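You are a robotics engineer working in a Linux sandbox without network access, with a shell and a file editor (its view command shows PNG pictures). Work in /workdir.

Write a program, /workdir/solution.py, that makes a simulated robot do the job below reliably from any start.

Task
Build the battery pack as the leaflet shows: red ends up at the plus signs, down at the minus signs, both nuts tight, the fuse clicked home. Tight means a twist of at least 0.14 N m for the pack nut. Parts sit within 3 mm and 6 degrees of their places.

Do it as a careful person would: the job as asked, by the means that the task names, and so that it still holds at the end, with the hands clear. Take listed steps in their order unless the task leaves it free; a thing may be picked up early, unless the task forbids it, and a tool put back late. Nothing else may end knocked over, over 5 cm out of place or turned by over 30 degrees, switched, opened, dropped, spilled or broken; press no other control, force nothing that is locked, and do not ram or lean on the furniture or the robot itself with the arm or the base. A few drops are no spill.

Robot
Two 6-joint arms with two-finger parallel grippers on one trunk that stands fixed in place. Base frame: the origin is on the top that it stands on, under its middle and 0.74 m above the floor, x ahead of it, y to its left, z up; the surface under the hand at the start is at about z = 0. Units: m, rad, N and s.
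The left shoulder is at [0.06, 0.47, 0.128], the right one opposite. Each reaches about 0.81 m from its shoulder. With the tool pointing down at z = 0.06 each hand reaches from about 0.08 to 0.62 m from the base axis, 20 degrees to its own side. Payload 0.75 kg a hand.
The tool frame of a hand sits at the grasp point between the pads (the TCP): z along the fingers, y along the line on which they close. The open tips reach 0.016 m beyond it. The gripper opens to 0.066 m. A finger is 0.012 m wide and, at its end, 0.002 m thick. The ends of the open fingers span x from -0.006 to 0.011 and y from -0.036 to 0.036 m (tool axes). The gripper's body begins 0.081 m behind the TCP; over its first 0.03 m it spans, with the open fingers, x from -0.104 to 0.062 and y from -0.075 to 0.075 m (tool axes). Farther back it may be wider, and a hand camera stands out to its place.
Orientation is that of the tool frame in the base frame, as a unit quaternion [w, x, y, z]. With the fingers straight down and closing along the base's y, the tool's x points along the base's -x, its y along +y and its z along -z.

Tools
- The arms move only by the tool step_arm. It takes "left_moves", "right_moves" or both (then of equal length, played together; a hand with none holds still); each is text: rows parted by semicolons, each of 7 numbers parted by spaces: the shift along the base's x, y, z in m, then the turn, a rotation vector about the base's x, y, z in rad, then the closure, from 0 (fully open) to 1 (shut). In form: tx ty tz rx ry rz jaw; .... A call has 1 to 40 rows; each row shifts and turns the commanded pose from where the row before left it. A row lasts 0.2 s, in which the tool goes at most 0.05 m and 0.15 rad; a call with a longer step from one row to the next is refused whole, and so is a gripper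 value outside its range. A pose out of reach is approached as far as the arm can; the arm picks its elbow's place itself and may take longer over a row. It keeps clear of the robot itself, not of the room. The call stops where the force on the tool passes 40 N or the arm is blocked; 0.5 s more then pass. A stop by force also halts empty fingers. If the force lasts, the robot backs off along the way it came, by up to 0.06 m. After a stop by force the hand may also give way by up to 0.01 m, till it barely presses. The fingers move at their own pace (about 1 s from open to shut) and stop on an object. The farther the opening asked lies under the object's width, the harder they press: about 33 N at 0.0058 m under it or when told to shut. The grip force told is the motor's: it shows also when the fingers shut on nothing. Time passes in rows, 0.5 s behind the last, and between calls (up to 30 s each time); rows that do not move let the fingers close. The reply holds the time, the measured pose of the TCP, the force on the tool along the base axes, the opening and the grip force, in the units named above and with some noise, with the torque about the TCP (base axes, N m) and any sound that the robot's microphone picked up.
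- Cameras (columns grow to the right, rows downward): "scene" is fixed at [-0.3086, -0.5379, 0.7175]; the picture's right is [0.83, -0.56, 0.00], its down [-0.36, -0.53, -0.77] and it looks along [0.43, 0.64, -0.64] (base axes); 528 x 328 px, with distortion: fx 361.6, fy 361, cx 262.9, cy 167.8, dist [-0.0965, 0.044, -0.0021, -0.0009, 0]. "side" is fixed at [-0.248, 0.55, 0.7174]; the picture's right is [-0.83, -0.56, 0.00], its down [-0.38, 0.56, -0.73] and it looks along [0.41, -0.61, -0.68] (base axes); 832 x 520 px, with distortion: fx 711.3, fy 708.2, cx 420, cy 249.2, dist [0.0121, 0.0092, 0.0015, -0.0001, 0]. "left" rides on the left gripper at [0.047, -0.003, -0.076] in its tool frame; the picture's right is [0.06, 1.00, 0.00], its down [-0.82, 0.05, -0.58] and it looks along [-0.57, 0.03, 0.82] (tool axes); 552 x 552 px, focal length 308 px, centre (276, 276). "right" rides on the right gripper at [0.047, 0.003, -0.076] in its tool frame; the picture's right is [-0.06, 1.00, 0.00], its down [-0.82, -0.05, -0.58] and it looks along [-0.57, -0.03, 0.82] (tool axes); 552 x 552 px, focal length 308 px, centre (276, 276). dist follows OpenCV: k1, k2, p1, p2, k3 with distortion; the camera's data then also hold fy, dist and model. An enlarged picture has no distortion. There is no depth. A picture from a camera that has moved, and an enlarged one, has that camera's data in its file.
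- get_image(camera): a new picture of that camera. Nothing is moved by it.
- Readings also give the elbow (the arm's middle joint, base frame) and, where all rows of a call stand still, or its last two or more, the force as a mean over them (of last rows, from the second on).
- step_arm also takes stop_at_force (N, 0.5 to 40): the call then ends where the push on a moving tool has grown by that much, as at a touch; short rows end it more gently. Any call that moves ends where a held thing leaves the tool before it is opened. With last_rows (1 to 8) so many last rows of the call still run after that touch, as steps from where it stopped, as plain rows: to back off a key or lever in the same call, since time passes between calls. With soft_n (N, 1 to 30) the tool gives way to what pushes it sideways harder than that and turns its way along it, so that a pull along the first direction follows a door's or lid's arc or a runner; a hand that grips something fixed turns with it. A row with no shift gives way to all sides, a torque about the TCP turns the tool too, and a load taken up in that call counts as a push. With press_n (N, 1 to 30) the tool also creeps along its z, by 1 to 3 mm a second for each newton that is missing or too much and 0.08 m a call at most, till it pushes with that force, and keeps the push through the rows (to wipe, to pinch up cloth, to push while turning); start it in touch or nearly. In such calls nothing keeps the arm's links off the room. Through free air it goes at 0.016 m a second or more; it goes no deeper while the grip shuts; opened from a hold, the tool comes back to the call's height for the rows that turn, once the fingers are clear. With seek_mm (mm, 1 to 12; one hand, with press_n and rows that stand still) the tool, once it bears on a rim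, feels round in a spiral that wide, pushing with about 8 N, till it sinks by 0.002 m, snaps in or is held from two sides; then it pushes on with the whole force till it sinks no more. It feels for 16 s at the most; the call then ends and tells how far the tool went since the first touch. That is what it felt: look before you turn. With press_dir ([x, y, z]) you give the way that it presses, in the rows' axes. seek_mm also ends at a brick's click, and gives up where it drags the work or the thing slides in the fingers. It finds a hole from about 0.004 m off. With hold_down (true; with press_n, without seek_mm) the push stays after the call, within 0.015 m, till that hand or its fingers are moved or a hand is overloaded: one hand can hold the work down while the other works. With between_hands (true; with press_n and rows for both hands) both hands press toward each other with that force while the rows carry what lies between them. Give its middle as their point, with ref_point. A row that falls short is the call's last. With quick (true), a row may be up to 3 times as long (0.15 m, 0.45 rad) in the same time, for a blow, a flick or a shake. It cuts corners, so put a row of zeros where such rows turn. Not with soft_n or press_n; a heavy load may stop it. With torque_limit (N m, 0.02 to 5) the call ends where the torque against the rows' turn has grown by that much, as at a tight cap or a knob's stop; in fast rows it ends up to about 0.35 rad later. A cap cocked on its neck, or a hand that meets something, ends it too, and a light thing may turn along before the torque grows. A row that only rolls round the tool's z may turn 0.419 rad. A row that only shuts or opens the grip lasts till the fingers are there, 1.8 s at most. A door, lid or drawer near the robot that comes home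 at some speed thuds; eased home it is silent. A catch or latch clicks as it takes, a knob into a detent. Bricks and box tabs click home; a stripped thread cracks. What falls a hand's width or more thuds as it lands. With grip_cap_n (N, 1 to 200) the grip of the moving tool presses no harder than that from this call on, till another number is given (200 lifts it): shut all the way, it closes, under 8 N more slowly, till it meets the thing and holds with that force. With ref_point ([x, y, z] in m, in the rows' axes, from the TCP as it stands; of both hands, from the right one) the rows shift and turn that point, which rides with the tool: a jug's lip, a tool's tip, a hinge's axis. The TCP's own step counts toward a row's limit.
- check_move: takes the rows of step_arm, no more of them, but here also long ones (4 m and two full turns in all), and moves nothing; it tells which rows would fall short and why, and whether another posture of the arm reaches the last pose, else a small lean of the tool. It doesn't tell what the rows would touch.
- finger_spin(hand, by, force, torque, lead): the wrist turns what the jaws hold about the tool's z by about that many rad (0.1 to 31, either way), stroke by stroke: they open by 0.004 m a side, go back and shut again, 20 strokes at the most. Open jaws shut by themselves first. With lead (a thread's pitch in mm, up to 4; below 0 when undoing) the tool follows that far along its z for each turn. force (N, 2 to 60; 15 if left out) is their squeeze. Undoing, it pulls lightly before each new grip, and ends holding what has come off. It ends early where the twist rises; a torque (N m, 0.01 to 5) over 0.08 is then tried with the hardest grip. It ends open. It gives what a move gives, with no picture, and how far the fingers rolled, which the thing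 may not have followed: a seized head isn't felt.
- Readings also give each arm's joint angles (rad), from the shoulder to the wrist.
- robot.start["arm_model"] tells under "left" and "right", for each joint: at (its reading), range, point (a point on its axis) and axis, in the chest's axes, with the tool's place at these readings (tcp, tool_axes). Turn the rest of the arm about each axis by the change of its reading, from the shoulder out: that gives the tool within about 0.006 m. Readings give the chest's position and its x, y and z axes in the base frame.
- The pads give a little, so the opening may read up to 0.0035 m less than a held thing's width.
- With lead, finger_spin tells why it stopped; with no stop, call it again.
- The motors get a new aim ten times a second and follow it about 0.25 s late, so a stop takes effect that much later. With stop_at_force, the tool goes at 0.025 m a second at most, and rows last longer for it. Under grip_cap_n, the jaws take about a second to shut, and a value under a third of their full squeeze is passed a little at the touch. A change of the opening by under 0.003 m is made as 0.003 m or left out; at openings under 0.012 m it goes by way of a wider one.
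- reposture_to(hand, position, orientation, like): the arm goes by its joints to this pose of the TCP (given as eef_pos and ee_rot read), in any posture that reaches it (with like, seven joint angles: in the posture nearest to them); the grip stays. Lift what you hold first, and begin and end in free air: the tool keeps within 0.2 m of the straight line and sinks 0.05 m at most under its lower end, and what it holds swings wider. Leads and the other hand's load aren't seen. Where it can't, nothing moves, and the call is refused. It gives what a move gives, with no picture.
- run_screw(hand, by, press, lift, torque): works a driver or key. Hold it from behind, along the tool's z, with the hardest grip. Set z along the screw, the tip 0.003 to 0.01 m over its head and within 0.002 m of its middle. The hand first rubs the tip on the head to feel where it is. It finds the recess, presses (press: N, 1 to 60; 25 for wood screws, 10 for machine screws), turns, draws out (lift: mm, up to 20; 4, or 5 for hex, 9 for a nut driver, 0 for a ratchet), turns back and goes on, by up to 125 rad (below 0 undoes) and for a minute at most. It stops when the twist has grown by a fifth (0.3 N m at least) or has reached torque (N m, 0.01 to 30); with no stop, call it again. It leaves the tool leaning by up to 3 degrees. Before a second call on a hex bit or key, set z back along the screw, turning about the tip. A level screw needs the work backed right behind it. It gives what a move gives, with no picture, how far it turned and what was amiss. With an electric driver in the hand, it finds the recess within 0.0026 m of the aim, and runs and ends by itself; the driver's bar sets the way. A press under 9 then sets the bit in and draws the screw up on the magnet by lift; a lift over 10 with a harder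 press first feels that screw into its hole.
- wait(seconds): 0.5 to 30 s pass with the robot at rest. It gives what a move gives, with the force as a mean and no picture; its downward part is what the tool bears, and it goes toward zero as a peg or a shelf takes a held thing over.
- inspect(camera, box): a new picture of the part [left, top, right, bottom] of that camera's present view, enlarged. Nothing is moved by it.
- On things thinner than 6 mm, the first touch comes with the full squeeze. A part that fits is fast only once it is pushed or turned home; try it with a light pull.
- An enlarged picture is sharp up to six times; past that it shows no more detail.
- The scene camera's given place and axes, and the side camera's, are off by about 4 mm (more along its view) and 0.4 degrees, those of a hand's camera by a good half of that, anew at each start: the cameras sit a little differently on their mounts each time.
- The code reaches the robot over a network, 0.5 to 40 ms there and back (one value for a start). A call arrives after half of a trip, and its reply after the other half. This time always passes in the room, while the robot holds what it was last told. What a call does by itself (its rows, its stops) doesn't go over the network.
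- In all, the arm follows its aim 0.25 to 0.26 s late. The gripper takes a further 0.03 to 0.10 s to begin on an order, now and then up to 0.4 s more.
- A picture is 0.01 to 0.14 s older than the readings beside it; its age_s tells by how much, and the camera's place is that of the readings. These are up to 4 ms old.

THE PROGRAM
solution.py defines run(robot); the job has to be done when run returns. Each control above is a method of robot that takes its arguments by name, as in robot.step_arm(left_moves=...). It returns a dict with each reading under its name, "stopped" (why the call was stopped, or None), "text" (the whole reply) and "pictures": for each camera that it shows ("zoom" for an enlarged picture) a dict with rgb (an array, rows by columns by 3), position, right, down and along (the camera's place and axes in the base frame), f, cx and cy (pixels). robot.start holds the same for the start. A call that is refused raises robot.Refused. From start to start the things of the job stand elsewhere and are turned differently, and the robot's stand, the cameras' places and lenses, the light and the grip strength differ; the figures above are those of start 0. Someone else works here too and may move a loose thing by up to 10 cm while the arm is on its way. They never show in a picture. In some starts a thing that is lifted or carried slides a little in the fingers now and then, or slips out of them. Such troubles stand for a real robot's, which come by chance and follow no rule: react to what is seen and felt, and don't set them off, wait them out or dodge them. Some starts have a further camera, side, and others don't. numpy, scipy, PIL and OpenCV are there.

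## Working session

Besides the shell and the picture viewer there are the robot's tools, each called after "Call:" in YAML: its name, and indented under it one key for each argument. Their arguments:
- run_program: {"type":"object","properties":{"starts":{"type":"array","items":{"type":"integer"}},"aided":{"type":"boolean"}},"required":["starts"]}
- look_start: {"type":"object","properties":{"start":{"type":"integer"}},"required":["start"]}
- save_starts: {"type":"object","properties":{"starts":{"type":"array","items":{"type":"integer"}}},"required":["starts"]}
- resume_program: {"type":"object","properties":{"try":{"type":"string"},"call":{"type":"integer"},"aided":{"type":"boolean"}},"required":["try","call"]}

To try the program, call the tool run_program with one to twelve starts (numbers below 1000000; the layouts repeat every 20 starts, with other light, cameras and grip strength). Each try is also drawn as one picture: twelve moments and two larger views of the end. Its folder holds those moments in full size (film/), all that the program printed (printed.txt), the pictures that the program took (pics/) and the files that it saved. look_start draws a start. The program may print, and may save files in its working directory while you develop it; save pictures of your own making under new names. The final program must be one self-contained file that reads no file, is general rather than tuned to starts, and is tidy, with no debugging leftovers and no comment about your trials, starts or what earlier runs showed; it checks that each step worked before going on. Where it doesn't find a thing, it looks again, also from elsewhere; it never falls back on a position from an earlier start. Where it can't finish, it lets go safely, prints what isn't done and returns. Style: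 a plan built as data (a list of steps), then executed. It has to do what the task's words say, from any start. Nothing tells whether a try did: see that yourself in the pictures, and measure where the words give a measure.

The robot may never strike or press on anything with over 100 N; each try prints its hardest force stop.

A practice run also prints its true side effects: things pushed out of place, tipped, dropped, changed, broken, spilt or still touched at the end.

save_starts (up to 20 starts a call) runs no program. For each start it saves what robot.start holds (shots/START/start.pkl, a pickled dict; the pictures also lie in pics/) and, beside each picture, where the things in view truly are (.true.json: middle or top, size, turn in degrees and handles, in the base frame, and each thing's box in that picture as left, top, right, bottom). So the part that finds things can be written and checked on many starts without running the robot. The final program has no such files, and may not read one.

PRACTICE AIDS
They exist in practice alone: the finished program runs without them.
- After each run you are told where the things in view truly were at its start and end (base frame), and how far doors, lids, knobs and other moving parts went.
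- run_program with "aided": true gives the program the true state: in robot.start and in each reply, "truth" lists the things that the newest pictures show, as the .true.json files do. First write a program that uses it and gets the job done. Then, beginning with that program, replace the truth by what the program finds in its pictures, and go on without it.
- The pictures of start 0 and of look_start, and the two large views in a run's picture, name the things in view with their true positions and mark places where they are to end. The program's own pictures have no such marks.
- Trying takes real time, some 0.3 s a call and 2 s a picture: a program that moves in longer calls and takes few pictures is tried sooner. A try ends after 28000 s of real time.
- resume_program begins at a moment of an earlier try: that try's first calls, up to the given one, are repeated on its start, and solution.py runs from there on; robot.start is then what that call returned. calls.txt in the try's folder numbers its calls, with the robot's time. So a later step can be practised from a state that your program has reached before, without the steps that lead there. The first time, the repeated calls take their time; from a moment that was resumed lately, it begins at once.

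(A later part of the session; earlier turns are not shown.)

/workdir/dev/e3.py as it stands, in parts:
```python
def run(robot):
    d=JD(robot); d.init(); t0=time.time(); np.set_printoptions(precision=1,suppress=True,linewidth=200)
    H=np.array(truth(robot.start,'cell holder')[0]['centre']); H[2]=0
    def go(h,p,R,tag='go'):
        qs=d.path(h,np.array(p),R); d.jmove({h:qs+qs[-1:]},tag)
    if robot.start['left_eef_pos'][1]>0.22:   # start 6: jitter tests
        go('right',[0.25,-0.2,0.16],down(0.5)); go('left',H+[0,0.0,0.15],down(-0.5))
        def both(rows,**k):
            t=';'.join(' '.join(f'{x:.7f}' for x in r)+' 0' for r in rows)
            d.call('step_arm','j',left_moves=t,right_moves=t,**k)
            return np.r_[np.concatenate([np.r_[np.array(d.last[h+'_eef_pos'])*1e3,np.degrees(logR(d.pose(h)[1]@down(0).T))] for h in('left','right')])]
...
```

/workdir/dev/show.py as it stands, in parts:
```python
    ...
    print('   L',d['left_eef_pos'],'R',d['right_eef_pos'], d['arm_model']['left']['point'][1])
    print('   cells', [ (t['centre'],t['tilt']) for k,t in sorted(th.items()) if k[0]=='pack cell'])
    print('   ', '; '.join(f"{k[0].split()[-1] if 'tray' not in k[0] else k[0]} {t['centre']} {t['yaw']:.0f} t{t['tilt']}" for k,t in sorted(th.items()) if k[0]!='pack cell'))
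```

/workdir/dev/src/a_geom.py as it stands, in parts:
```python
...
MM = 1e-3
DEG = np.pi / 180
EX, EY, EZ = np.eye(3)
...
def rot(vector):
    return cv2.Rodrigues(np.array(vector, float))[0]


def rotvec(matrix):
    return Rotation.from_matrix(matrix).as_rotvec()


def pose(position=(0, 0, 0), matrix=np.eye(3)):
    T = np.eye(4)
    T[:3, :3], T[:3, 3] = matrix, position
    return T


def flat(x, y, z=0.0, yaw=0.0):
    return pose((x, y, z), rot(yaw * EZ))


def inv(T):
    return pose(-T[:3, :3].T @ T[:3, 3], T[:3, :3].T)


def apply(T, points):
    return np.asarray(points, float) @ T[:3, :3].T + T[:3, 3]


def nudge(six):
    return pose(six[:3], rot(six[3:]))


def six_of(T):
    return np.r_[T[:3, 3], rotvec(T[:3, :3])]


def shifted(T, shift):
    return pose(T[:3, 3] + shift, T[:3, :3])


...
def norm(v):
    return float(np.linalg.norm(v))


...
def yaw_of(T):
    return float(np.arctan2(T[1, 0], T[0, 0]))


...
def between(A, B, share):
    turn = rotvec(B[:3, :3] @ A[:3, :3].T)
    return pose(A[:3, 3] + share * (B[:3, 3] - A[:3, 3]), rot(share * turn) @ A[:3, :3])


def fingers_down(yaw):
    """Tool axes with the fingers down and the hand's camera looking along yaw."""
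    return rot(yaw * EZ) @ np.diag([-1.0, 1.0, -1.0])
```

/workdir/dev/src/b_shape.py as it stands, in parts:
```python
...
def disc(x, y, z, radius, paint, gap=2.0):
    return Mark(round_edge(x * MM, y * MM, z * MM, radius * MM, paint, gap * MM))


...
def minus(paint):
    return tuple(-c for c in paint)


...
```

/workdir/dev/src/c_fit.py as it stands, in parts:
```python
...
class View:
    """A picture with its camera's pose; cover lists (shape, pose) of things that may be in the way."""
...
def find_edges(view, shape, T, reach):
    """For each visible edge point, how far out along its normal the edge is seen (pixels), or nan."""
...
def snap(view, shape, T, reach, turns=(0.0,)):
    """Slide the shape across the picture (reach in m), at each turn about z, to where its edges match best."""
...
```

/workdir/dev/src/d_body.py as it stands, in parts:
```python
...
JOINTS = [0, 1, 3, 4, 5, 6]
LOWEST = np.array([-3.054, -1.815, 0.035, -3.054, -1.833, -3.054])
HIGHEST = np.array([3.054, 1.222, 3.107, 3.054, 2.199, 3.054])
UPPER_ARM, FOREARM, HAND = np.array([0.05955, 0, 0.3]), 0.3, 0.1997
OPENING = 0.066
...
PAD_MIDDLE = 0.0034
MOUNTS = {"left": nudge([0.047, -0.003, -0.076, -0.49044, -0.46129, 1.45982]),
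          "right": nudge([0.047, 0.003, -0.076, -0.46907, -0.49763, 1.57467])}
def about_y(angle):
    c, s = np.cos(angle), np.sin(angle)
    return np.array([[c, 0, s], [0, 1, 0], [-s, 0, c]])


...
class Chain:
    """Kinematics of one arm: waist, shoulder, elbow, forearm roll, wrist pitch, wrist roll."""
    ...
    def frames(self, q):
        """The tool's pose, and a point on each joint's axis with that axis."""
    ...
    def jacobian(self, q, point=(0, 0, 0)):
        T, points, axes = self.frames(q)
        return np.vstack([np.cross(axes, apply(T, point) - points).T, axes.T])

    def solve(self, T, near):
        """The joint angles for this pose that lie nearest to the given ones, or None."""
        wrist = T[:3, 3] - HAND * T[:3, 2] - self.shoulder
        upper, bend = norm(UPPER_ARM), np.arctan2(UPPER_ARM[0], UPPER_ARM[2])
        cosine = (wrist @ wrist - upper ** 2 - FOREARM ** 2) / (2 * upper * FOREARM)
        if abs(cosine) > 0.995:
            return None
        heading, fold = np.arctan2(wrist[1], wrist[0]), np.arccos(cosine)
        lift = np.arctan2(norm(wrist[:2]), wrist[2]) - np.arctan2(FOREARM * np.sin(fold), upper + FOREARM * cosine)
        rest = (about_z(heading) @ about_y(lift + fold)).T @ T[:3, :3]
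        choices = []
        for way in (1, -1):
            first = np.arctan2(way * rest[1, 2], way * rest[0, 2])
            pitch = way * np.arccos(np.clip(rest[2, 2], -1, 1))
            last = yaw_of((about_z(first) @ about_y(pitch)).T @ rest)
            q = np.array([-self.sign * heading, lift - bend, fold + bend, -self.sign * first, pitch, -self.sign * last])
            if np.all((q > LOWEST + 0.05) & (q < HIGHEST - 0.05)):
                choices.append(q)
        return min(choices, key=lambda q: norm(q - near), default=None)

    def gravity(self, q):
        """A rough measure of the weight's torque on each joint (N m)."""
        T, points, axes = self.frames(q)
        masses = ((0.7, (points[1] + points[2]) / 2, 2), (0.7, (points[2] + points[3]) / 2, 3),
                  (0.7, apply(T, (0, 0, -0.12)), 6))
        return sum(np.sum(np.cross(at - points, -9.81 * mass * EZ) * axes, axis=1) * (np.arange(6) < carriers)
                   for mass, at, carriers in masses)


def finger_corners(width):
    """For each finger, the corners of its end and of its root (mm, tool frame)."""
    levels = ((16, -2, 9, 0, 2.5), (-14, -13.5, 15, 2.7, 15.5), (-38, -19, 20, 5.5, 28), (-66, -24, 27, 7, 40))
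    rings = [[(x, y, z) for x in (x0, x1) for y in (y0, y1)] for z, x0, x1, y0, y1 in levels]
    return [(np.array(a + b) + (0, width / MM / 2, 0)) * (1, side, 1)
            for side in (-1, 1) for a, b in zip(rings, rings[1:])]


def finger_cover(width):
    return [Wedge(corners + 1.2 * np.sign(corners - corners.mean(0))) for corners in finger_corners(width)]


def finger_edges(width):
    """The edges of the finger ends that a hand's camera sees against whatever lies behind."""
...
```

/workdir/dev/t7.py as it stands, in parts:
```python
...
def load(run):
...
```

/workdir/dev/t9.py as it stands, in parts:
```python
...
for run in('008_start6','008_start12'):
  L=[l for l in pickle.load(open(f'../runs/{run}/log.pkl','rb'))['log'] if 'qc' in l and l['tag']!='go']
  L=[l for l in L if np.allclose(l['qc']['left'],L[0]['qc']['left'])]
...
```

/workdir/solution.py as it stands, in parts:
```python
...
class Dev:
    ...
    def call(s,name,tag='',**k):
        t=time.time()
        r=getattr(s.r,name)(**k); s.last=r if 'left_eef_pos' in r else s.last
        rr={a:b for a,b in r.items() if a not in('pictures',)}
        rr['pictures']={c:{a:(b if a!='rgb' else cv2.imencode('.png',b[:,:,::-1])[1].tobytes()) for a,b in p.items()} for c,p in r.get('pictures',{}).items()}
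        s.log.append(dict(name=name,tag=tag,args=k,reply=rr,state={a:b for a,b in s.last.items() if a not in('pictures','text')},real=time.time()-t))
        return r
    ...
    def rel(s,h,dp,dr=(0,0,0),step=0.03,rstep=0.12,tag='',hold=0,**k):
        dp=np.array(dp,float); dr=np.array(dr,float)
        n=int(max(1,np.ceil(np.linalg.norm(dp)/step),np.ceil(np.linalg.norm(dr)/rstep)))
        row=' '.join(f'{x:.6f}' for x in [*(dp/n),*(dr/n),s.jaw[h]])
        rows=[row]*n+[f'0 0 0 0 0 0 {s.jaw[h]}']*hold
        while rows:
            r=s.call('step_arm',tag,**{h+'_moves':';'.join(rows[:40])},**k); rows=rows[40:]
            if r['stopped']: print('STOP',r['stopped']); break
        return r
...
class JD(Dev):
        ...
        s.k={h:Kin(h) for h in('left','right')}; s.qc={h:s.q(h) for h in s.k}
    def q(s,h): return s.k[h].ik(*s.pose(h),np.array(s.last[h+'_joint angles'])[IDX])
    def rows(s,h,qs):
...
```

View /workdir/dev/t.png

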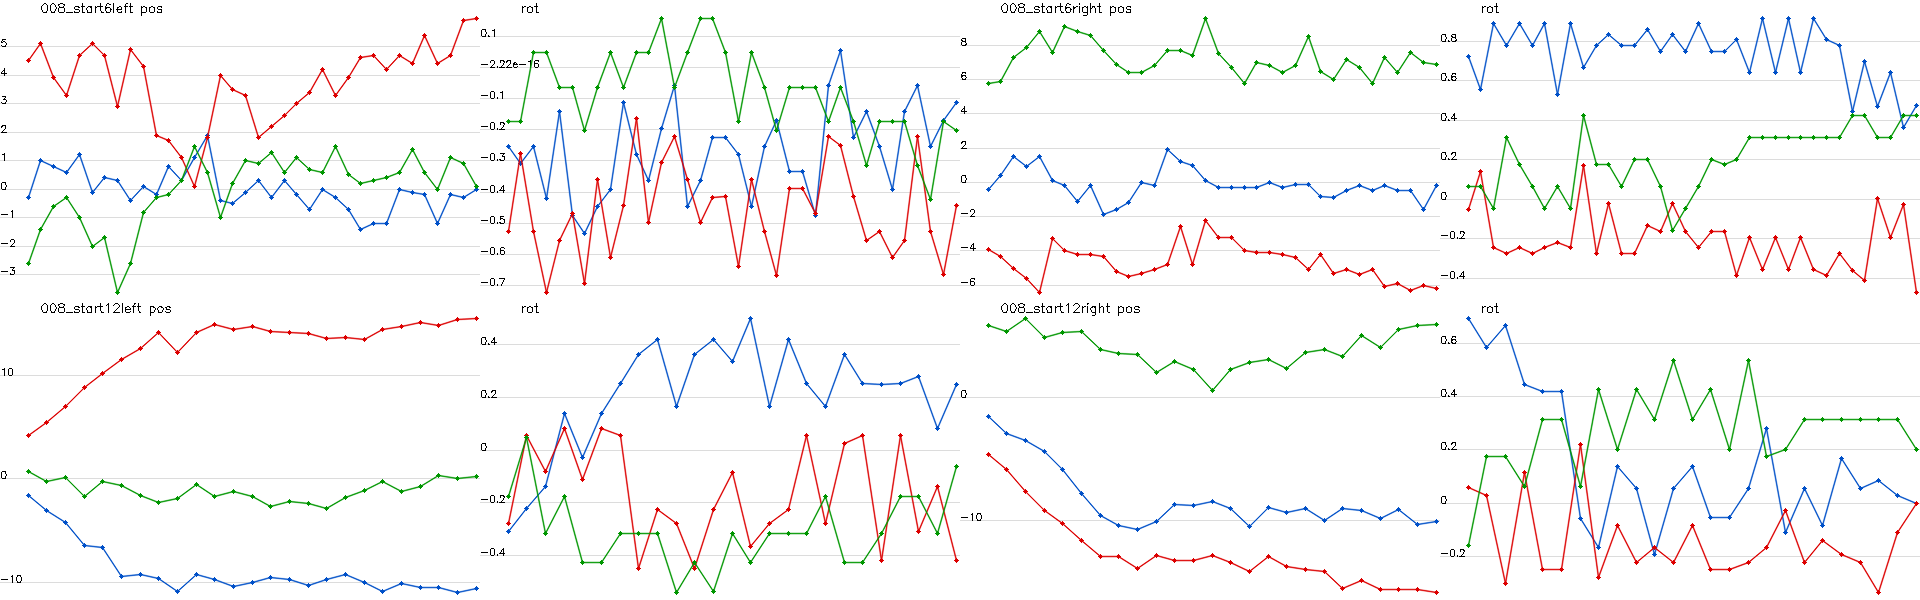

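```bash
cd /workdir/dev && python - <<'EOF'
import re
s=open('src/d_body.py').read()
s=s.replace("if np.all((q > LOWEST + 0.05) & (q < HIGHEST - 0.05)):","if np.all((q > LOWEST + JOINT_MARGIN) & (q < HIGHEST - JOINT_MARGIN)):")
s=s.replace("UPPER_ARM, FOREARM","JOINT_MARGIN = np.array([0.05, 0.05, 0.05, 0.16, 0.16, 0.16])\nUPPER_ARM, FOREARM",1)
i=s.index("    def gravity"); j=s.index("def finger_corners")
open('grav.txt','w').write(s[i:j])
s=s[:i].rstrip()+"\n\n\n"+s[j:]
open('src/d_body.py','w').write(s)
s=open('src/a_geom.py').read()
s=s.replace('''def shifted(''','''def gap_between(A, B):
    """The shift and the turn, along the base's axes, that take pose A to pose B."""
    return np.r_[B[:3, 3] - A[:3, 3], rotvec(B[:3, :3] @ A[:3, :3].T)]


def twists(T, points, axes):
    """How a frame shifts and turns, along its own axes, when it is turned about each of these lines."""
    return np.vstack([T[:3, :3].T @ np.cross(axes, T[:3, 3] - points).T, T[:3, :3].T @ np.transpose(axes)])


def carried(T):
    """How a frame at T shifts and turns, along its own axes, with a nudge of the frame that carries it."""
    return np.hstack([np.vstack([T[:3, :3].T, np.zeros((3, 3))]), twists(T, np.zeros(3), np.eye(3))])


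def shifted(''')
open('src/a_geom.py','w').write(s)
EOF
cat > src/e_arm.py <<'EOF'
# ---------------------------------------------------------------- moving the arms

FAST, STEADY, SLOW = (0.036, 0.13), (0.016, 0.08), (0.004, 0.03)
JOINT_SCATTER = np.array([0.07, 0.12, 0.12, 0.1, 0.13, 0.12]) * DEG
STILL = np.array([0.015, 0.02, 0.03, 0.04, 0.04, 0.08]) * DEG


class Trouble(Exception):
    """Something did not go as planned."""


class Arm:
    """One arm. Its joints stick within a band round their aim, so each aim leads the joint by half that band."""

    def __init__(self, robot, side):
        self.robot, self.side, self.chain = robot, side, Chain(side)
        self.offsets, self.mount, self.jaw = np.zeros(6), MOUNTS[side], 0.0
        self.load, self.grip = None, np.eye(4)
        self.note(robot.start)
        self.resync()

    def note(self, reply):
        w, x, y, z = reply[self.side + "_ee_rot"]
        told = pose(reply[self.side + "_eef_pos"], Rotation.from_quat([x, y, z, w]).as_matrix())
        q = np.array(reply[self.side + "_joint angles"])[JOINTS]
        trust = np.repeat([10.0, 0.7], 3)
        slopes = trust[:, None] * self.chain.jacobian(q)
        self.read = q + np.linalg.solve(slopes.T @ slopes + np.eye(6),
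                                        slopes.T @ (trust * gap_between(self.chain.tool(q), told)))
        self.width, self.squeeze = reply[self.side + "_gripper_width"], reply[self.side + "_grasp_force"]

    def resync(self):
        """Take it that the aim is where the arm stands, as it is after a call that the robot steered itself."""
        self.aimed, self.aim, self.bias = self.read.copy(), self.chain.tool(self.read), np.zeros(6)

    @property
    def joints(self):
        return self.read + self.offsets

    @property
    def tool(self):
        return self.chain.tool(self.joints)

    @property
    def camera(self):
        return self.tool @ self.mount

    def band(self, q):
        span = norm(self.chain.frames(q)[1][3, :2] - self.chain.shoulder[:2])
        return np.array([0.13, 0.45 + 1.35 * span, 0.45, 0.18, 0.22, 0.18]) * DEG

    def line(self, goal, start=None):
        """Joint angles along the straight way to a pose, or None where it is out of reach."""
        path = [self.joints if start is None else start]
        here = self.chain.tool(path[0])
        way = gap_between(here, goal)
        count = int(max(norm(way[:3]) / 0.01, norm(way[3:]) / 0.08)) + 1
        for share in np.arange(1, count + 1) / count:
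            q = self.chain.solve(between(here, goal, share), path[-1])
            if q is None or np.abs(q - path[-1]).max() > 0.6:
                return None
            path.append(q)
        return path

    def sweep(self, goal, start=None):
        """Joint angles along the way to other joint angles."""
        start = self.joints if start is None else start
        return list(np.linspace(start, goal, int(np.abs(goal - start).max() / 0.05) + 2))

    def aims_for(self, path, pace):
        """One aim for each row, easing in and out, and the way in which each joint moves last."""
        path, tools = np.array(path), [self.chain.tool(q) for q in path]
        steps = [gap_between(a, b) for a, b in zip(tools, tools[1:])]
        rows = np.r_[0, np.cumsum([max(norm(s[:3]) / pace[0], norm(s[3:]) / pace[1], 1e-9) for s in steps])]
        speeds = np.r_[0.5, np.ones(int(np.ceil(rows[-1] - 1.2))), 0.5, 0.2] if rows[-1] > 0.7 else np.array([2.0, 1.0])
        marks = np.r_[0, np.cumsum(speeds)] * rows[-1] / speeds.sum()
        stops = np.stack([np.interp(marks, rows, column) for column in path.T], axis=1)
        ways = np.sign(np.diff(stops, axis=0)) * (np.ptp(stops, axis=0) > STILL)
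        return [q - self.offsets + self.bias + way * self.band(q) for q, way in zip(stops[1:], ways)], ways[-1]

    def rows_for(self, aims):
        rows = []
        for q in aims:
            goal = self.chain.tool(q)
            way = gap_between(self.aim, goal)
            for left in range(int(max(norm(way[:3]) / 0.048, norm(way[3:]) / 0.145)) + 1, 0, -1):
                step = np.round(gap_between(self.aim, goal) / left, 4)
                self.aim = pose(self.aim[:3, 3] + step[:3], rot(step[3:]) @ self.aim[:3, :3])
                rows.append(step)
            self.aimed = q
        return rows

    def learn(self, before, ways):
        """Move the middle of each joint's band to fit how far the joint now lies behind its aim."""
        lag, band = self.aimed - self.read, self.band(self.joints)
        moved = ways * (self.read - before)
        gain = np.where(moved > 3 * DEG, 0.9, np.where(moved > 0.05 * DEG, 0.6, 0.0))
        self.bias += gain * (lag - ways * band - self.bias)
        self.bias = np.clip(self.bias, lag - 1.15 * band, lag + 1.15 * band)

    def correction(self, goal, point, slack):
        """The step of as few joints as will bring a point of the tool to its place, the tool nearly to its pose."""
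        error = gap_between(self.tool @ pose(point), goal @ pose(point)) / slack
        slopes = self.chain.jacobian(self.joints, point) / slack[:, None]
        best = (np.inf, None)
        for used in map(np.array, itertools.product((0.0, 1.0), repeat=6)):
            some = slopes * used
            step = np.linalg.solve(some.T @ some + 25 * np.eye(6), some.T @ error)
            cost = np.sum((error - some @ step) ** 2) + 0.4 * np.sum((some * JOINT_SCATTER) ** 2)
            best = min(best, (cost, step), key=lambda pair: pair[0])
        return best[1]


class Body:
    """Both arms, and the calls that move them."""

    def __init__(self, robot):
        self.robot, self.reply = robot, robot.start
        self.left, self.right = self.arms = Arm(robot, "left"), Arm(robot, "right")

    def other(self, arm):
        return self.right if arm is self.left else self.left

    def call(self, control, **arguments):
        try:
            self.reply = getattr(self.robot, control)(**arguments)
        except self.robot.Refused as refusal:
            raise Trouble(f"{control} was refused: {refusal}") from refusal
        for arm in self.arms:
            arm.note(self.reply)
        return self.reply

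    def play(self, rows, **options):
        """Play rows (by arm) together; tells why they were stopped, if they were."""
        count = max(len(some) for some in rows.values())
        for first in range(0, count, 40):
            texts = {}
            for arm, some in rows.items():
                some = (list(some) + [np.zeros(6)] * count)[first:min(count, first + 40)]
                texts[arm.side + "_moves"] = ";".join(" ".join(f"{x:.4f}" for x in (*row, arm.jaw)) for row in some)
            reply = self.call("step_arm", **texts, **options)
            if reply["stopped"] or "out of reach" in reply["text"]:
                for arm in rows:
                    arm.resync()
                return reply["stopped"] or "out of reach"
        return None

    def follow(self, paths, pace=FAST, free=True):
        """Move arms along paths of joint angles; free says that they touch nothing at the end."""
        plans = {arm: (arm.read, *arm.aims_for(path, pace)) for arm, path in paths.items()}
        stopped = self.play({arm: arm.rows_for(aims) for arm, (_, aims, _) in plans.items()})
        if stopped:
            raise Trouble(f"a move was stopped: {stopped}")
        for arm, (before, _, ways) in plans.items():
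            if free:
                arm.learn(before, ways)

    def straight(self, arm, goal, pace=STEADY, free=True):
        path = arm.line(goal)
        if path is None:
            raise Trouble(f"the {arm.side} arm does not reach")
        self.follow({arm: path}, pace, free)

    def settle(self, arm, goal, point=(0, 0, 0), within=(0.5, 0.5, 1.5), turn=(0.6, 0.6, 0.6), tries=5):
        """Correct the pose in free air till a point of the tool is within so many mm, and the tool within degrees."""
        slack = np.r_[np.array(within) * MM, np.array(turn) * DEG]
        for _ in range(tries):
            if norm(gap_between(arm.tool @ pose(point), goal @ pose(point)) / slack) < 1.25:
                break
            self.follow({arm: [arm.joints, arm.joints + arm.correction(goal, point, slack)]}, STEADY)
            trace("settle", gap_between(arm.tool @ pose(point), goal @ pose(point)) * np.repeat([1e3, 57.3], 3))  #dev

    def set_jaw(self, arm, width, **options):
        arm.jaw = float(np.clip(1 - width / OPENING, 0, 1))
        self.play({arm: [np.zeros(6)]}, **options)

    def view(self, arm, points=None, cover=()):
        """A picture from a hand's camera, enlarged to hold the given points."""
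        box = None
        if points is not None:
            lens = self.robot.start["pictures"][arm.side]
            size = np.array(lens["rgb"].shape[1::-1])
            local = apply(inv(arm.camera), points)
            pixels = np.clip((lens["cx"], lens["cy"]) + lens["f"] * local[:, :2] / np.maximum(local[:, 2:], 0.01), 0, size)
            side = int(np.clip(np.ptp(pixels, axis=0).max(), size.min() / 4, size.min()))
            corner = np.clip((pixels.min(0) + pixels.max(0) - side) / 2, 0, size - side).astype(int)
            if side < 0.85 * size.min():
                box = [int(x) for x in (*corner, *(corner + side))]
        if box:
            picture = self.robot.inspect(camera=arm.side, box=box)["pictures"]["zoom"]
        else:
            picture = self.robot.get_image(camera=arm.side)["pictures"][arm.side]
        return View(picture, arm.camera, [(finger_cover(arm.width), arm.tool), *cover])


class Calibration:
    """Finds the arms' joint offsets and camera mounts from sightings of the fingers and of one standing thing."""

    SPREAD = np.r_[np.tile(np.r_[np.array([0.7, 0.7, 0.7, 4, 4, 4]) * DEG, [2.5 * MM] * 3, [0.25 * DEG] * 3], 2), 1, 1, 1]
    FLOOR = np.diag(np.square([0.15 * MM] * 3 + [0.12 * DEG] * 3))

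    def __init__(self, arms):
        self.arms, self.fingers, self.sightings = arms, [], []
        self.values = np.zeros(27)

    @property
    def thing(self):
        return flat(*self.values[24:26], 0, self.values[26])

    def weight(self, found):
        return np.linalg.inv(4 * np.linalg.inv(found.information + 1e-3 * np.eye(6)) + self.FLOOR)

    def add_fingers(self, arm, view, found):
        self.fingers.append((arm, None, inv(view.camera) @ found.pose, self.weight(found)))

    def add(self, arm, view, found):
        if not self.sightings:
            self.values[24:] = *found.pose[:2, 3], yaw_of(found.pose)
        self.sightings.append((arm, arm.read, inv(view.camera) @ found.pose, self.weight(found)))

    def solve(self):
        """Fit all sightings and set the arms; tells the worst misfit, in standard deviations."""
        for _ in range(8):
            prior = np.r_[self.values[:24], 0, 0, 0]
            stiffness, pull, worst = np.diag(self.SPREAD ** -2), -prior / self.SPREAD ** 2, 0
            for arm, read, seen, weight in self.fingers + self.sightings:
                first, slopes = 12 * self.arms.index(arm), np.zeros((6, 27))
                expected = inv(MOUNTS[arm.side] @ nudge(self.values[first + 6:first + 12]))
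                if read is not None:
                    tool, points, axes = arm.chain.frames(read + self.values[first:first + 6])
                    expected = expected @ inv(tool) @ self.thing
                    slopes[:, first:first + 6] = -twists(self.thing, points, axes)
                    slopes[:3, 24:26], slopes[5, 26] = self.thing[:2, :3].T, 1
                slopes[:, first + 6:first + 12] = -carried(expected)
                error = six_of(inv(expected) @ seen)
                worst = max(worst, np.sqrt(error @ weight @ error))
                stiffness += slopes.T @ weight @ slopes
                pull += slopes.T @ weight @ error
            self.values += np.linalg.solve(stiffness, pull)
        for arm, values in zip(self.arms, self.values[:24].reshape(2, 12)):
            arm.offsets, arm.mount = values[:6].copy(), MOUNTS[arm.side] @ nudge(values[6:])
        return worst
EOF
cat > hook.py <<'EOF'


# ---- dev harness
import pickle, time
np.set_printoptions(precision=2, suppress=True, linewidth=200)
_LOG = dict(calls=[], views=[], t=0, n=0)
def trace(*a):
    print(f"[{_LOG['n']:3d} {_LOG['t']:5.0f}]", *[round(float(x), 3) if isinstance(x, (float, np.floating)) else x for x in a])
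def keep(label, view, items, **more):
    ok = cv2.imencode('.png', view.rgb.astype(np.uint8)[:, :, ::-1])[1].tobytes()
    _LOG['views'].append(dict(label=label, n=_LOG['n'], rgb=ok, f=view.f, cx=view.centre[0] + .5, cy=view.centre[1] + .5, camera=view.camera,
        items=[(T, [a for a in find_edges(view, s, T, 2)]) for s, T in items], cover=[T for _, T in view.cover], **more))
class _Proxy:
    def __init__(s, r): s._r = r; s.start = r.start; s.Refused = r.Refused; s.truth = r.start.get('truth')
    def __getattr__(s, name):
        def f(**k):
            r = getattr(s._r, name)(**k); _LOG['n'] += 1; _LOG['t'] = r.get('time', _LOG['t'])
            if r.get('truth'): s.truth = r['truth']
            _LOG['calls'].append(dict(name=name, args=k, reply={a: b for a, b in r.items() if a != 'pictures'}))
            extra = [l for l in r['text'].split('\n') if not l.startswith(('time', 'left_', 'right_', 'left joints', 'right joints', 'chest'))]
            if name not in ('get_image', 'inspect') and (extra or r['stopped']): trace('   >>', name, r['stopped'], extra)
            return r
        return f
_run = run
def run(robot):
    t0 = time.time()
    try: _run(_Proxy(robot))
    finally:
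        pickle.dump(_LOG, open('log.pkl', 'wb')); trace('real', time.time() - t0, 'cpu', time.process_time())
def truth(robot, name):
    return [t for t in robot.truth if t['name'] == name]
EOF
cat > build.py <<'EOF'
import glob,sys,re,os
here=os.path.dirname(os.path.abspath(__file__))
final='final' in sys.argv
parts=[open(f).read().strip('\n') for f in sorted(glob.glob(here+'/src/*.py'))]+[open(here+'/'+f).read() for f in sys.argv[1:] if f!='final']
s='\n\n\n'.join(parts)+'\n'
if final: s=''.join(l for l in s.splitlines(True) if not l.rstrip().endswith('#dev'))
else: s+=open(here+'/hook.py').read()
compile(s,'solution.py','exec'); open(here+'/../solution.py','w').write(s); print(len(s.splitlines()),'lines')
EOF
cat > e5.py <<'EOF'
def holder_shape(d=dict(b0=1.5,b1=5.8,px=24,py=12,zr=27,zi=25.6,ro=12.1,ri=9.3,xp=52,zs=73,rp=3.4,rt=2.5)):
    s=[Box((-62,62),(-30,30),(d['b0'],d['b1']),DARK,4)]
    for i in(-1,0,1):
        for j in(-1,1):
            plus=(i==0)==(j>0); p=RED_RIM if plus else BLUE_RIM; x,y=i*d['px'],j*d['py']
            s+=[Rod(x,y,(6,d['zi']),d['ro']),disc(x,y,d['zr'],d['ro'],p,3),disc(x,y,d['zi'],d['ri'],minus(p),3)]
    for i in(-1,1):
        s+=[Rod(i*d['xp'],0,(20,d['zs']),d['rp'],ANY,(),3),Rod(i*d['xp'],0,(d['zs']+2,91),d['rt'],ANY,(),1.),Box((-36,36),sorted((i*24,i*26)),(6,26))]
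    return s
def corners(T,xs,ys,zs): return apply(T,np.array(list(itertools.product(xs,ys,zs)))*MM)
def goto(b,arm,T,pace=FAST):
    q=arm.chain.solve(T,arm.joints)
    if q is None: trace('unreachable'); return False
    b.follow({arm:arm.sweep(q)},pace); return True
def down(p,yaw,pitch=0): return pose(p,rot(yaw*EZ)@about_y(-pitch)@fingers_down(0))
def calibrate(b,robot):
    cal=Calibration(b.arms); S=holder_shape()
    t=truth(robot,'cell holder')[0]; H=flat(*t['centre'][:2],0,t['yaw']*DEG)
    b.follow({a:a.line(down((0.2,0.27*a.chain.sign,0.24),0)) for a in b.arms})
    for a in b.arms:
        v=b.view(a); v.cover=[]; E=finger_edges(a.width); F=fit([v],E,snap(v,E,a.tool,.006),[.004]*3+[.005]*3,a.tool); cal.add_fingers(a,v,F); keep('fingers',v,[(E,F.pose)])
    for a in b.arms:
        sg=a.chain.sign
        for off,yaw,pit in (((0,.13,.17),-1.57,0),((-.07,.04,.15),-0.4,0),((0.0,.12,.14),-1.57,.6),((0.03,.07,.15),-2.2,0)):
            if not goto(b,a,down(H[:3,3]+np.array(off)*[1,sg,1],yaw*sg,pit)): continue
            v=b.view(a,corners(H,(-75,75),(-45,45),(0,100)))
            F=max((fit([v],S,snap(v,S,H@nudge(np.r_[0,0,0,tx,ty,0]),.03,np.radians([-4,0,4])),[.03]*3+[.1]*3,reaches=(14,10,6,4,3,2,2)) for tx,ty in((0,0),(.06,0),(-.06,0),(0,.06),(0,-.06))),key=lambda f:f.share)
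            keep('holder',v,[(S,F.pose)],read=a.read,side=a.side)
            if F.share>.5: cal.add(a,v,F); w=cal.solve(); H=cal.thing
            trace(a.side,F.share,F.count,'worst',w,a.offsets/DEG,six_of(inv(MOUNTS[a.side])@a.mount)*np.repeat([1e3,57.3],3),H[:2,3]*1e3)
        goto(b,a,down((0.2,0.27*sg,0.24),0))
    return cal
EOF
cat > e6.py <<'EOF'
def run(robot):
    b=Body(robot); cal=calibrate(b,robot); H=cal.thing; a=b.left
    cells=truth(robot,'pack cell'); 
    c=max([np.array(t['centre']) for t in cells if t['tilt']==0],key=lambda c:min(norm(c-np.array(t['centre'])) or 1 for t in cells)); trace('cell',c)
    top=c+[0,0,.0325]; box=lambda:corners(pose(c),(-14,14),(-14,14),(-36,36))
    G=down(top+[PAD_MIDDLE,0,-.004],0)
    goto(b,a,shifted(G,[-.03,0,.07])); keep('cell',b.view(a,box()),[])
    b.straight(a,shifted(G,[0,0,.04])); b.settle(a,shifted(G,[0,0,.04])); keep('cell',b.view(a,box()),[])
    b.set_jaw(a,.032); b.straight(a,G); trace('down',gap_between(a.tool,G)*np.repeat([1e3,57.3],3)); keep('cell',b.view(a,box()),[])
    b.set_jaw(a,0); trace('w',a.width,a.squeeze); keep('cell',b.view(a,box()),[]); grip=inv(a.tool)@pose(c)
    b.straight(a,shifted(G,[0,0,.09])); trace('w',a.width,a.squeeze)
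    held=lambda:corners(a.tool@grip,(-14,14),(-14,14),(-36,36))
    keep('held',b.view(a,held()),[])
    # both hands level, facing each other
    r=b.right
    L=down((0.2,0.03,0.2),-np.pi/2,np.pi/2); R=down((0.2,-0.07,0.2),np.pi/2,np.pi/2)
    for arm,T in((a,L),(r,R)): trace(arm.joints/DEG,arm.chain.solve(T,arm.joints)/DEG)
    b.follow({a:a.sweep(a.chain.solve(L,a.joints)),r:r.sweep(r.chain.solve(R,r.joints))})
    for arm,T in((a,L),(r,R)): trace(arm.joints/DEG,gap_between(arm.tool,T)*np.repeat([1e3,57.3],3)); b.settle(arm,T)
    keep('held',b.view(a,held()),[]); keep('other',b.view(r),[]); keep('other',b.view(r,held()),[])
    R2=down((0.2,-0.1,0.2),np.pi/2,np.pi/2)@flat(0,0,0,np.pi/2); goto(b,r,R2);keep('other',b.view(r,corners(a.tool,(-30,30),(-30,30),(-30,70))),[])
    goto(b,r,down((0.2,-0.27,0.24),0))
    goto(b,a,down(H[:3,3]+[0,.05,.17],-1.57))
    S=holder_shape()
    for k,(sx,sy) in enumerate([(0,12),(24,-12),(-24,-12),(0,-12),(24,12)]):
        P=apply(H,np.array([sx,sy,27])*MM); goal=down(P+[0,0,.068],-1.57)
        b.straight(a,shifted(goal,[0,0,.06])); b.straight(a,goal); trace('down',gap_between(a.tool@pose([0,0,.06]),goal@pose([0,0,.06]))*np.repeat([1e3,57.3],3))
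        b.settle(a,goal,(0,0,.06),(.35,.35,1.5))
        v=b.view(a,corners(H,(-65,65),(-35,35),(0,40)),[([Rod(0,0,(-32.5,32.5),9.5)],a.tool@grip)]); F=fit([v],S,snap(v,S,H,.004),[.003]*3+[.005,.005,.05],H); keep('holder',v,[(S,F.pose)],read=a.read,side=a.side)
        trace('holder',F.share,F.count,gap_between(H,F.pose)*np.repeat([1e3,57.3],3))
        b.straight(a,shifted(goal,[0,0,.06]))
EOF
python build.py e5.py e6.py
```

```text
833 lines
```

Call:
run_program:
  starts: [17]
  aided: true

```text
start 17: the program crashed; ended at 62 s after 37 calls; force stops 0; side effects: pack cell5 is still touched; picture: runs/009_start17/film.png
truly, at the start (base frame, m): cell holder middle [0.213, 0.014, 0.047], turned -18.0 degrees; pack cell middle [0.204, 0.228, 0.037], turned -179.0 degrees; pack cell middle [0.149, 0.292, 0.033], turned 0.0 degrees; pack cell middle [0.18, 0.14, 0.037], turned -162.0 degrees; pack cell middle [0.15, 0.187, 0.033], turned -116.0 degrees; pack cell middle [0.275, 0.205, 0.037], turned -90.0 degrees; pack cell middle [0.327, 0.112, 0.033], turned -164.0 degrees; contact plate middle [0.3, -0.19, 0.009], turned -90.0 degrees; protection board middle [0.258, -0.29, 0.012], turned 23.0 degrees; blade fuse middle [0.168, -0.24, 0.014], turned -90.0 degrees; pack nut middle [0.168, -0.135, 0.011], turned -90.0 degrees; pack nut middle [0.121, -0.189, 0.007], turned 50.0 degrees; battery pack leaflet middle [0.485, 0.097, 0.133], turned -87.0 degrees; cell tray middle [0.24, 0.205, 0.009], turned -90.0 degrees; lid tray middle [0.24, -0.19, 0.008], turned -90.0 degrees
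truly, at the end (base frame, m): cell holder middle [0.213, 0.014, 0.047], turned -18.0 degrees; pack cell middle [0.204, 0.228, 0.037], turned -179.0 degrees; pack cell middle [0.149, 0.292, 0.033], turned 0.0 degrees; pack cell middle [0.18, 0.14, 0.037], turned -162.0 degrees; pack cell middle [0.15, 0.187, 0.033], turned -116.0 degrees; pack cell middle [0.275, 0.205, 0.037], turned -90.0 degrees; pack cell middle [0.363, 0.012, 0.135], turned 166.0 degrees; contact plate middle [0.3, -0.19, 0.009], turned -90.0 degrees; protection board middle [0.258, -0.29, 0.012], turned 23.0 degrees; blade fuse middle [0.168, -0.24, 0.014], turned -90.0 degrees; pack nut middle [0.168, -0.135, 0.011], turned -90.0 degrees; pack nut middle [0.121, -0.189, 0.007], turned 50.0 degrees; battery pack leaflet middle [0.485, 0.097, 0.133], turned -87.0 degrees; lid tray middle [0.24, -0.19, 0.008], turned -90.0 degrees; cell tray middle [0.24, 0.205, 0.009], turned -90.0 degrees
81  0.72 -4.57 -0.29  0.12 -0.04] [216.43  11.6 ]
[  9    14] left 0.892 421 worst 1.346 [-0.    0.29 -0.09  1.72 -2.18 -4.15] [ 0.82  0.62 -4.38 -0.3   0.13 -0.03] [216.5   10.35]
[ 11    18] left 0.948 402 worst 1.375 [ 0.    0.17  0.01  1.75 -2.18 -4.14] [ 0.78  0.69 -4.37 -0.22  0.17 -0.01] [216.22  10.96]
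[ 14    27] right 0.924 435 worst 1.398 [ 1.29  0.81 -0.22 -5.54 -0.33 -1.81] [ 1.16  2.03 -0.45  0.07 -0.03  0.01] [217.44  11.11]
[ 16    31] right 0.861 402 worst 1.404 [ 1.23  1.11 -0.71 -5.83  0.13 -2.06] [ 1.03  1.75 -0.45 -0.15  0.06  0.05] [218.59  11.1 ]
[ 18    36] right 0.847 399 worst 1.842 [ 1.56  1.03 -0.61 -6.05  0.26 -1.57] [ 0.79  1.53 -0.28 -0.23  0.18  0.09] [217.3   10.35]
[ 20    39] right 0.921 434 worst 2.119 [ 1.65  0.71 -0.26 -5.94  0.18 -1.48] [ 0.91  1.72 -0.19 -0.11  0.12  0.07] [215.95   9.29]
[ 21    45] cell [0.33 0.11 0.03]
[ 25    50] settle [-0.53 -0.   -0.68  0.07  0.18  0.23]
[ 26    50] settle [ 0.38  0.67 -0.28  0.18 -0.08  0.08]
[ 27    52] settle [-0.19 -1.42 -0.01 -0.46  0.1  -0.15]
[ 28    53] settle [-0.34  0.2   0.31  0.07  0.1   0.22]
[ 31    55] down [ 0.53 -0.62  1.25 -0.09 -0.05 -0.18]
[ 33    56] w 0.017 33.4
[ 35    59] w 0.017 33.2
[ 36    59] [52.94 19.12 78.26 -0.03 82.87 52.82] [ 59.77   3.59 134.63 -38.   -54.85  24.22]
[ 36    59] [ 55.59 -23.28 109.93  -1.45  91.06  55.86] [ 55.05  -1.59 141.51 -42.41 -58.15  25.74]
[ 37    62]    >> step_arm None ["left hand out of reach, approached as far as the arm can: row 11 (row 11: the arm can't take that pose from this posture; short by 0.006 m and 0.052 rad)", "right hand out of reach, approached as far as the arm can: row 11 (row 11: the arm can't take that pose from this posture; short by 0.005 m and 0.052 rad)"]
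[ 37    62] real 114.209 cpu 12.203
Traceback (most recent call last):
  File "solution.py", line 829, in run
    try: _run(_Proxy(robot))
         ~~~~^^^^^^^^^^^^^^^
  File "solution.py", line 788, in run
    b.follow({a:a.sweep(a.chain.solve(L,a.joints)),r:r.sweep(r.chain.solve(R,r.joints))})
    ~~~~~~~~^^^^^^^^^^^^^^^^^^^^^^^^^^^^^^^^^^^^^^^^^^^^^^^^^^^^^^^^^^^^^^^^^^^^^^^^^^^^^
  File "solution.py", line 644, in follow
    raise Trouble(f"a move was stopped: {stopped}")
<run_path>.Trouble: a move was stopped: out of reach
```

```bash
cd /workdir/dev && cat > v.py <<'EOF'
# usage: v.py run [label-regex|n-range] [cols] [w]   -> t.png
import sys,re,pickle,glob,cv2,numpy as np
run=glob.glob('/workdir/runs/'+sys.argv[1]+'*')[0]; L=pickle.load(open(run+'/log.pkl','rb'))['views']
sel=sys.argv[2] if len(sys.argv)>2 else '.'; cols=int(sys.argv[3]) if len(sys.argv)>3 else 4; w=int(sys.argv[4]) if len(sys.argv)>4 else 440
m=re.fullmatch(r'(\d+)-(\d+)',sel)
L=[v for v in L if (int(m[1])<=v['n']<=int(m[2]) if m else str(v['n']) in sel.split(',') if re.fullmatch(r'[\d,]+',sel) else re.search(sel,v['label']))][:cols*5]
out=[]
for v in L:
    im=cv2.imdecode(np.frombuffer(v['rgb'],np.uint8),1); k=w/max(im.shape[:2]); im=cv2.resize(im,None,fx=k,fy=k,interpolation=cv2.INTER_AREA if k<1 else cv2.INTER_CUBIC)
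    for T,(P,px,n,f) in v['items']:
        for p,ff in zip(px,f): cv2.circle(im,tuple(((p+.5)*k*16-8).astype(int)),14,(0,255,255) if abs(ff)<1 else (255,0,255),-1,cv2.LINE_AA,4)
    o=np.zeros((w,w,3),np.uint8); o[:im.shape[0],:im.shape[1]]=im[:w,:w]
    for c,t in(((0,0,0),3),((0,255,255),1)): cv2.putText(o,f"{v['n']} {v['label']}",(3,14),0,.5,c,t)
    out.append(o)
while len(out)%cols: out.append(np.zeros((w,w,3),np.uint8))
cv2.imwrite('/workdir/dev/t.png',np.vstack([np.hstack(out[i:i+cols]) for i in range(0,len(out),cols)]))
EOF
python v.py 009 . 4 460; head -3 ../runs/009_start17/printed.txt
```

```text
[  5     6] left 0.904 426 worst 0.405 [ 0.    0.2   0.14  1.71 -2.92 -0.13] [ 0.96  1.13 -4.63 -0.02  0.04 -0.07] [226.13   9.85]
[  7    10] left 0.938 437 worst 0.893 [ 0.    0.02  0.33  1.73 -2.39 -3.91] [ 0.81  0.72 -4.57 -0.29  0.12 -0.04] [216.43  11.6 ]
[  9    14] left 0.892 421 worst 1.346 [-0.    0.29 -0.09  1.72 -2.18 -4.15] [ 0.82  0.62 -4.38 -0.3   0.13 -0.03] [216.5   10.35]
```

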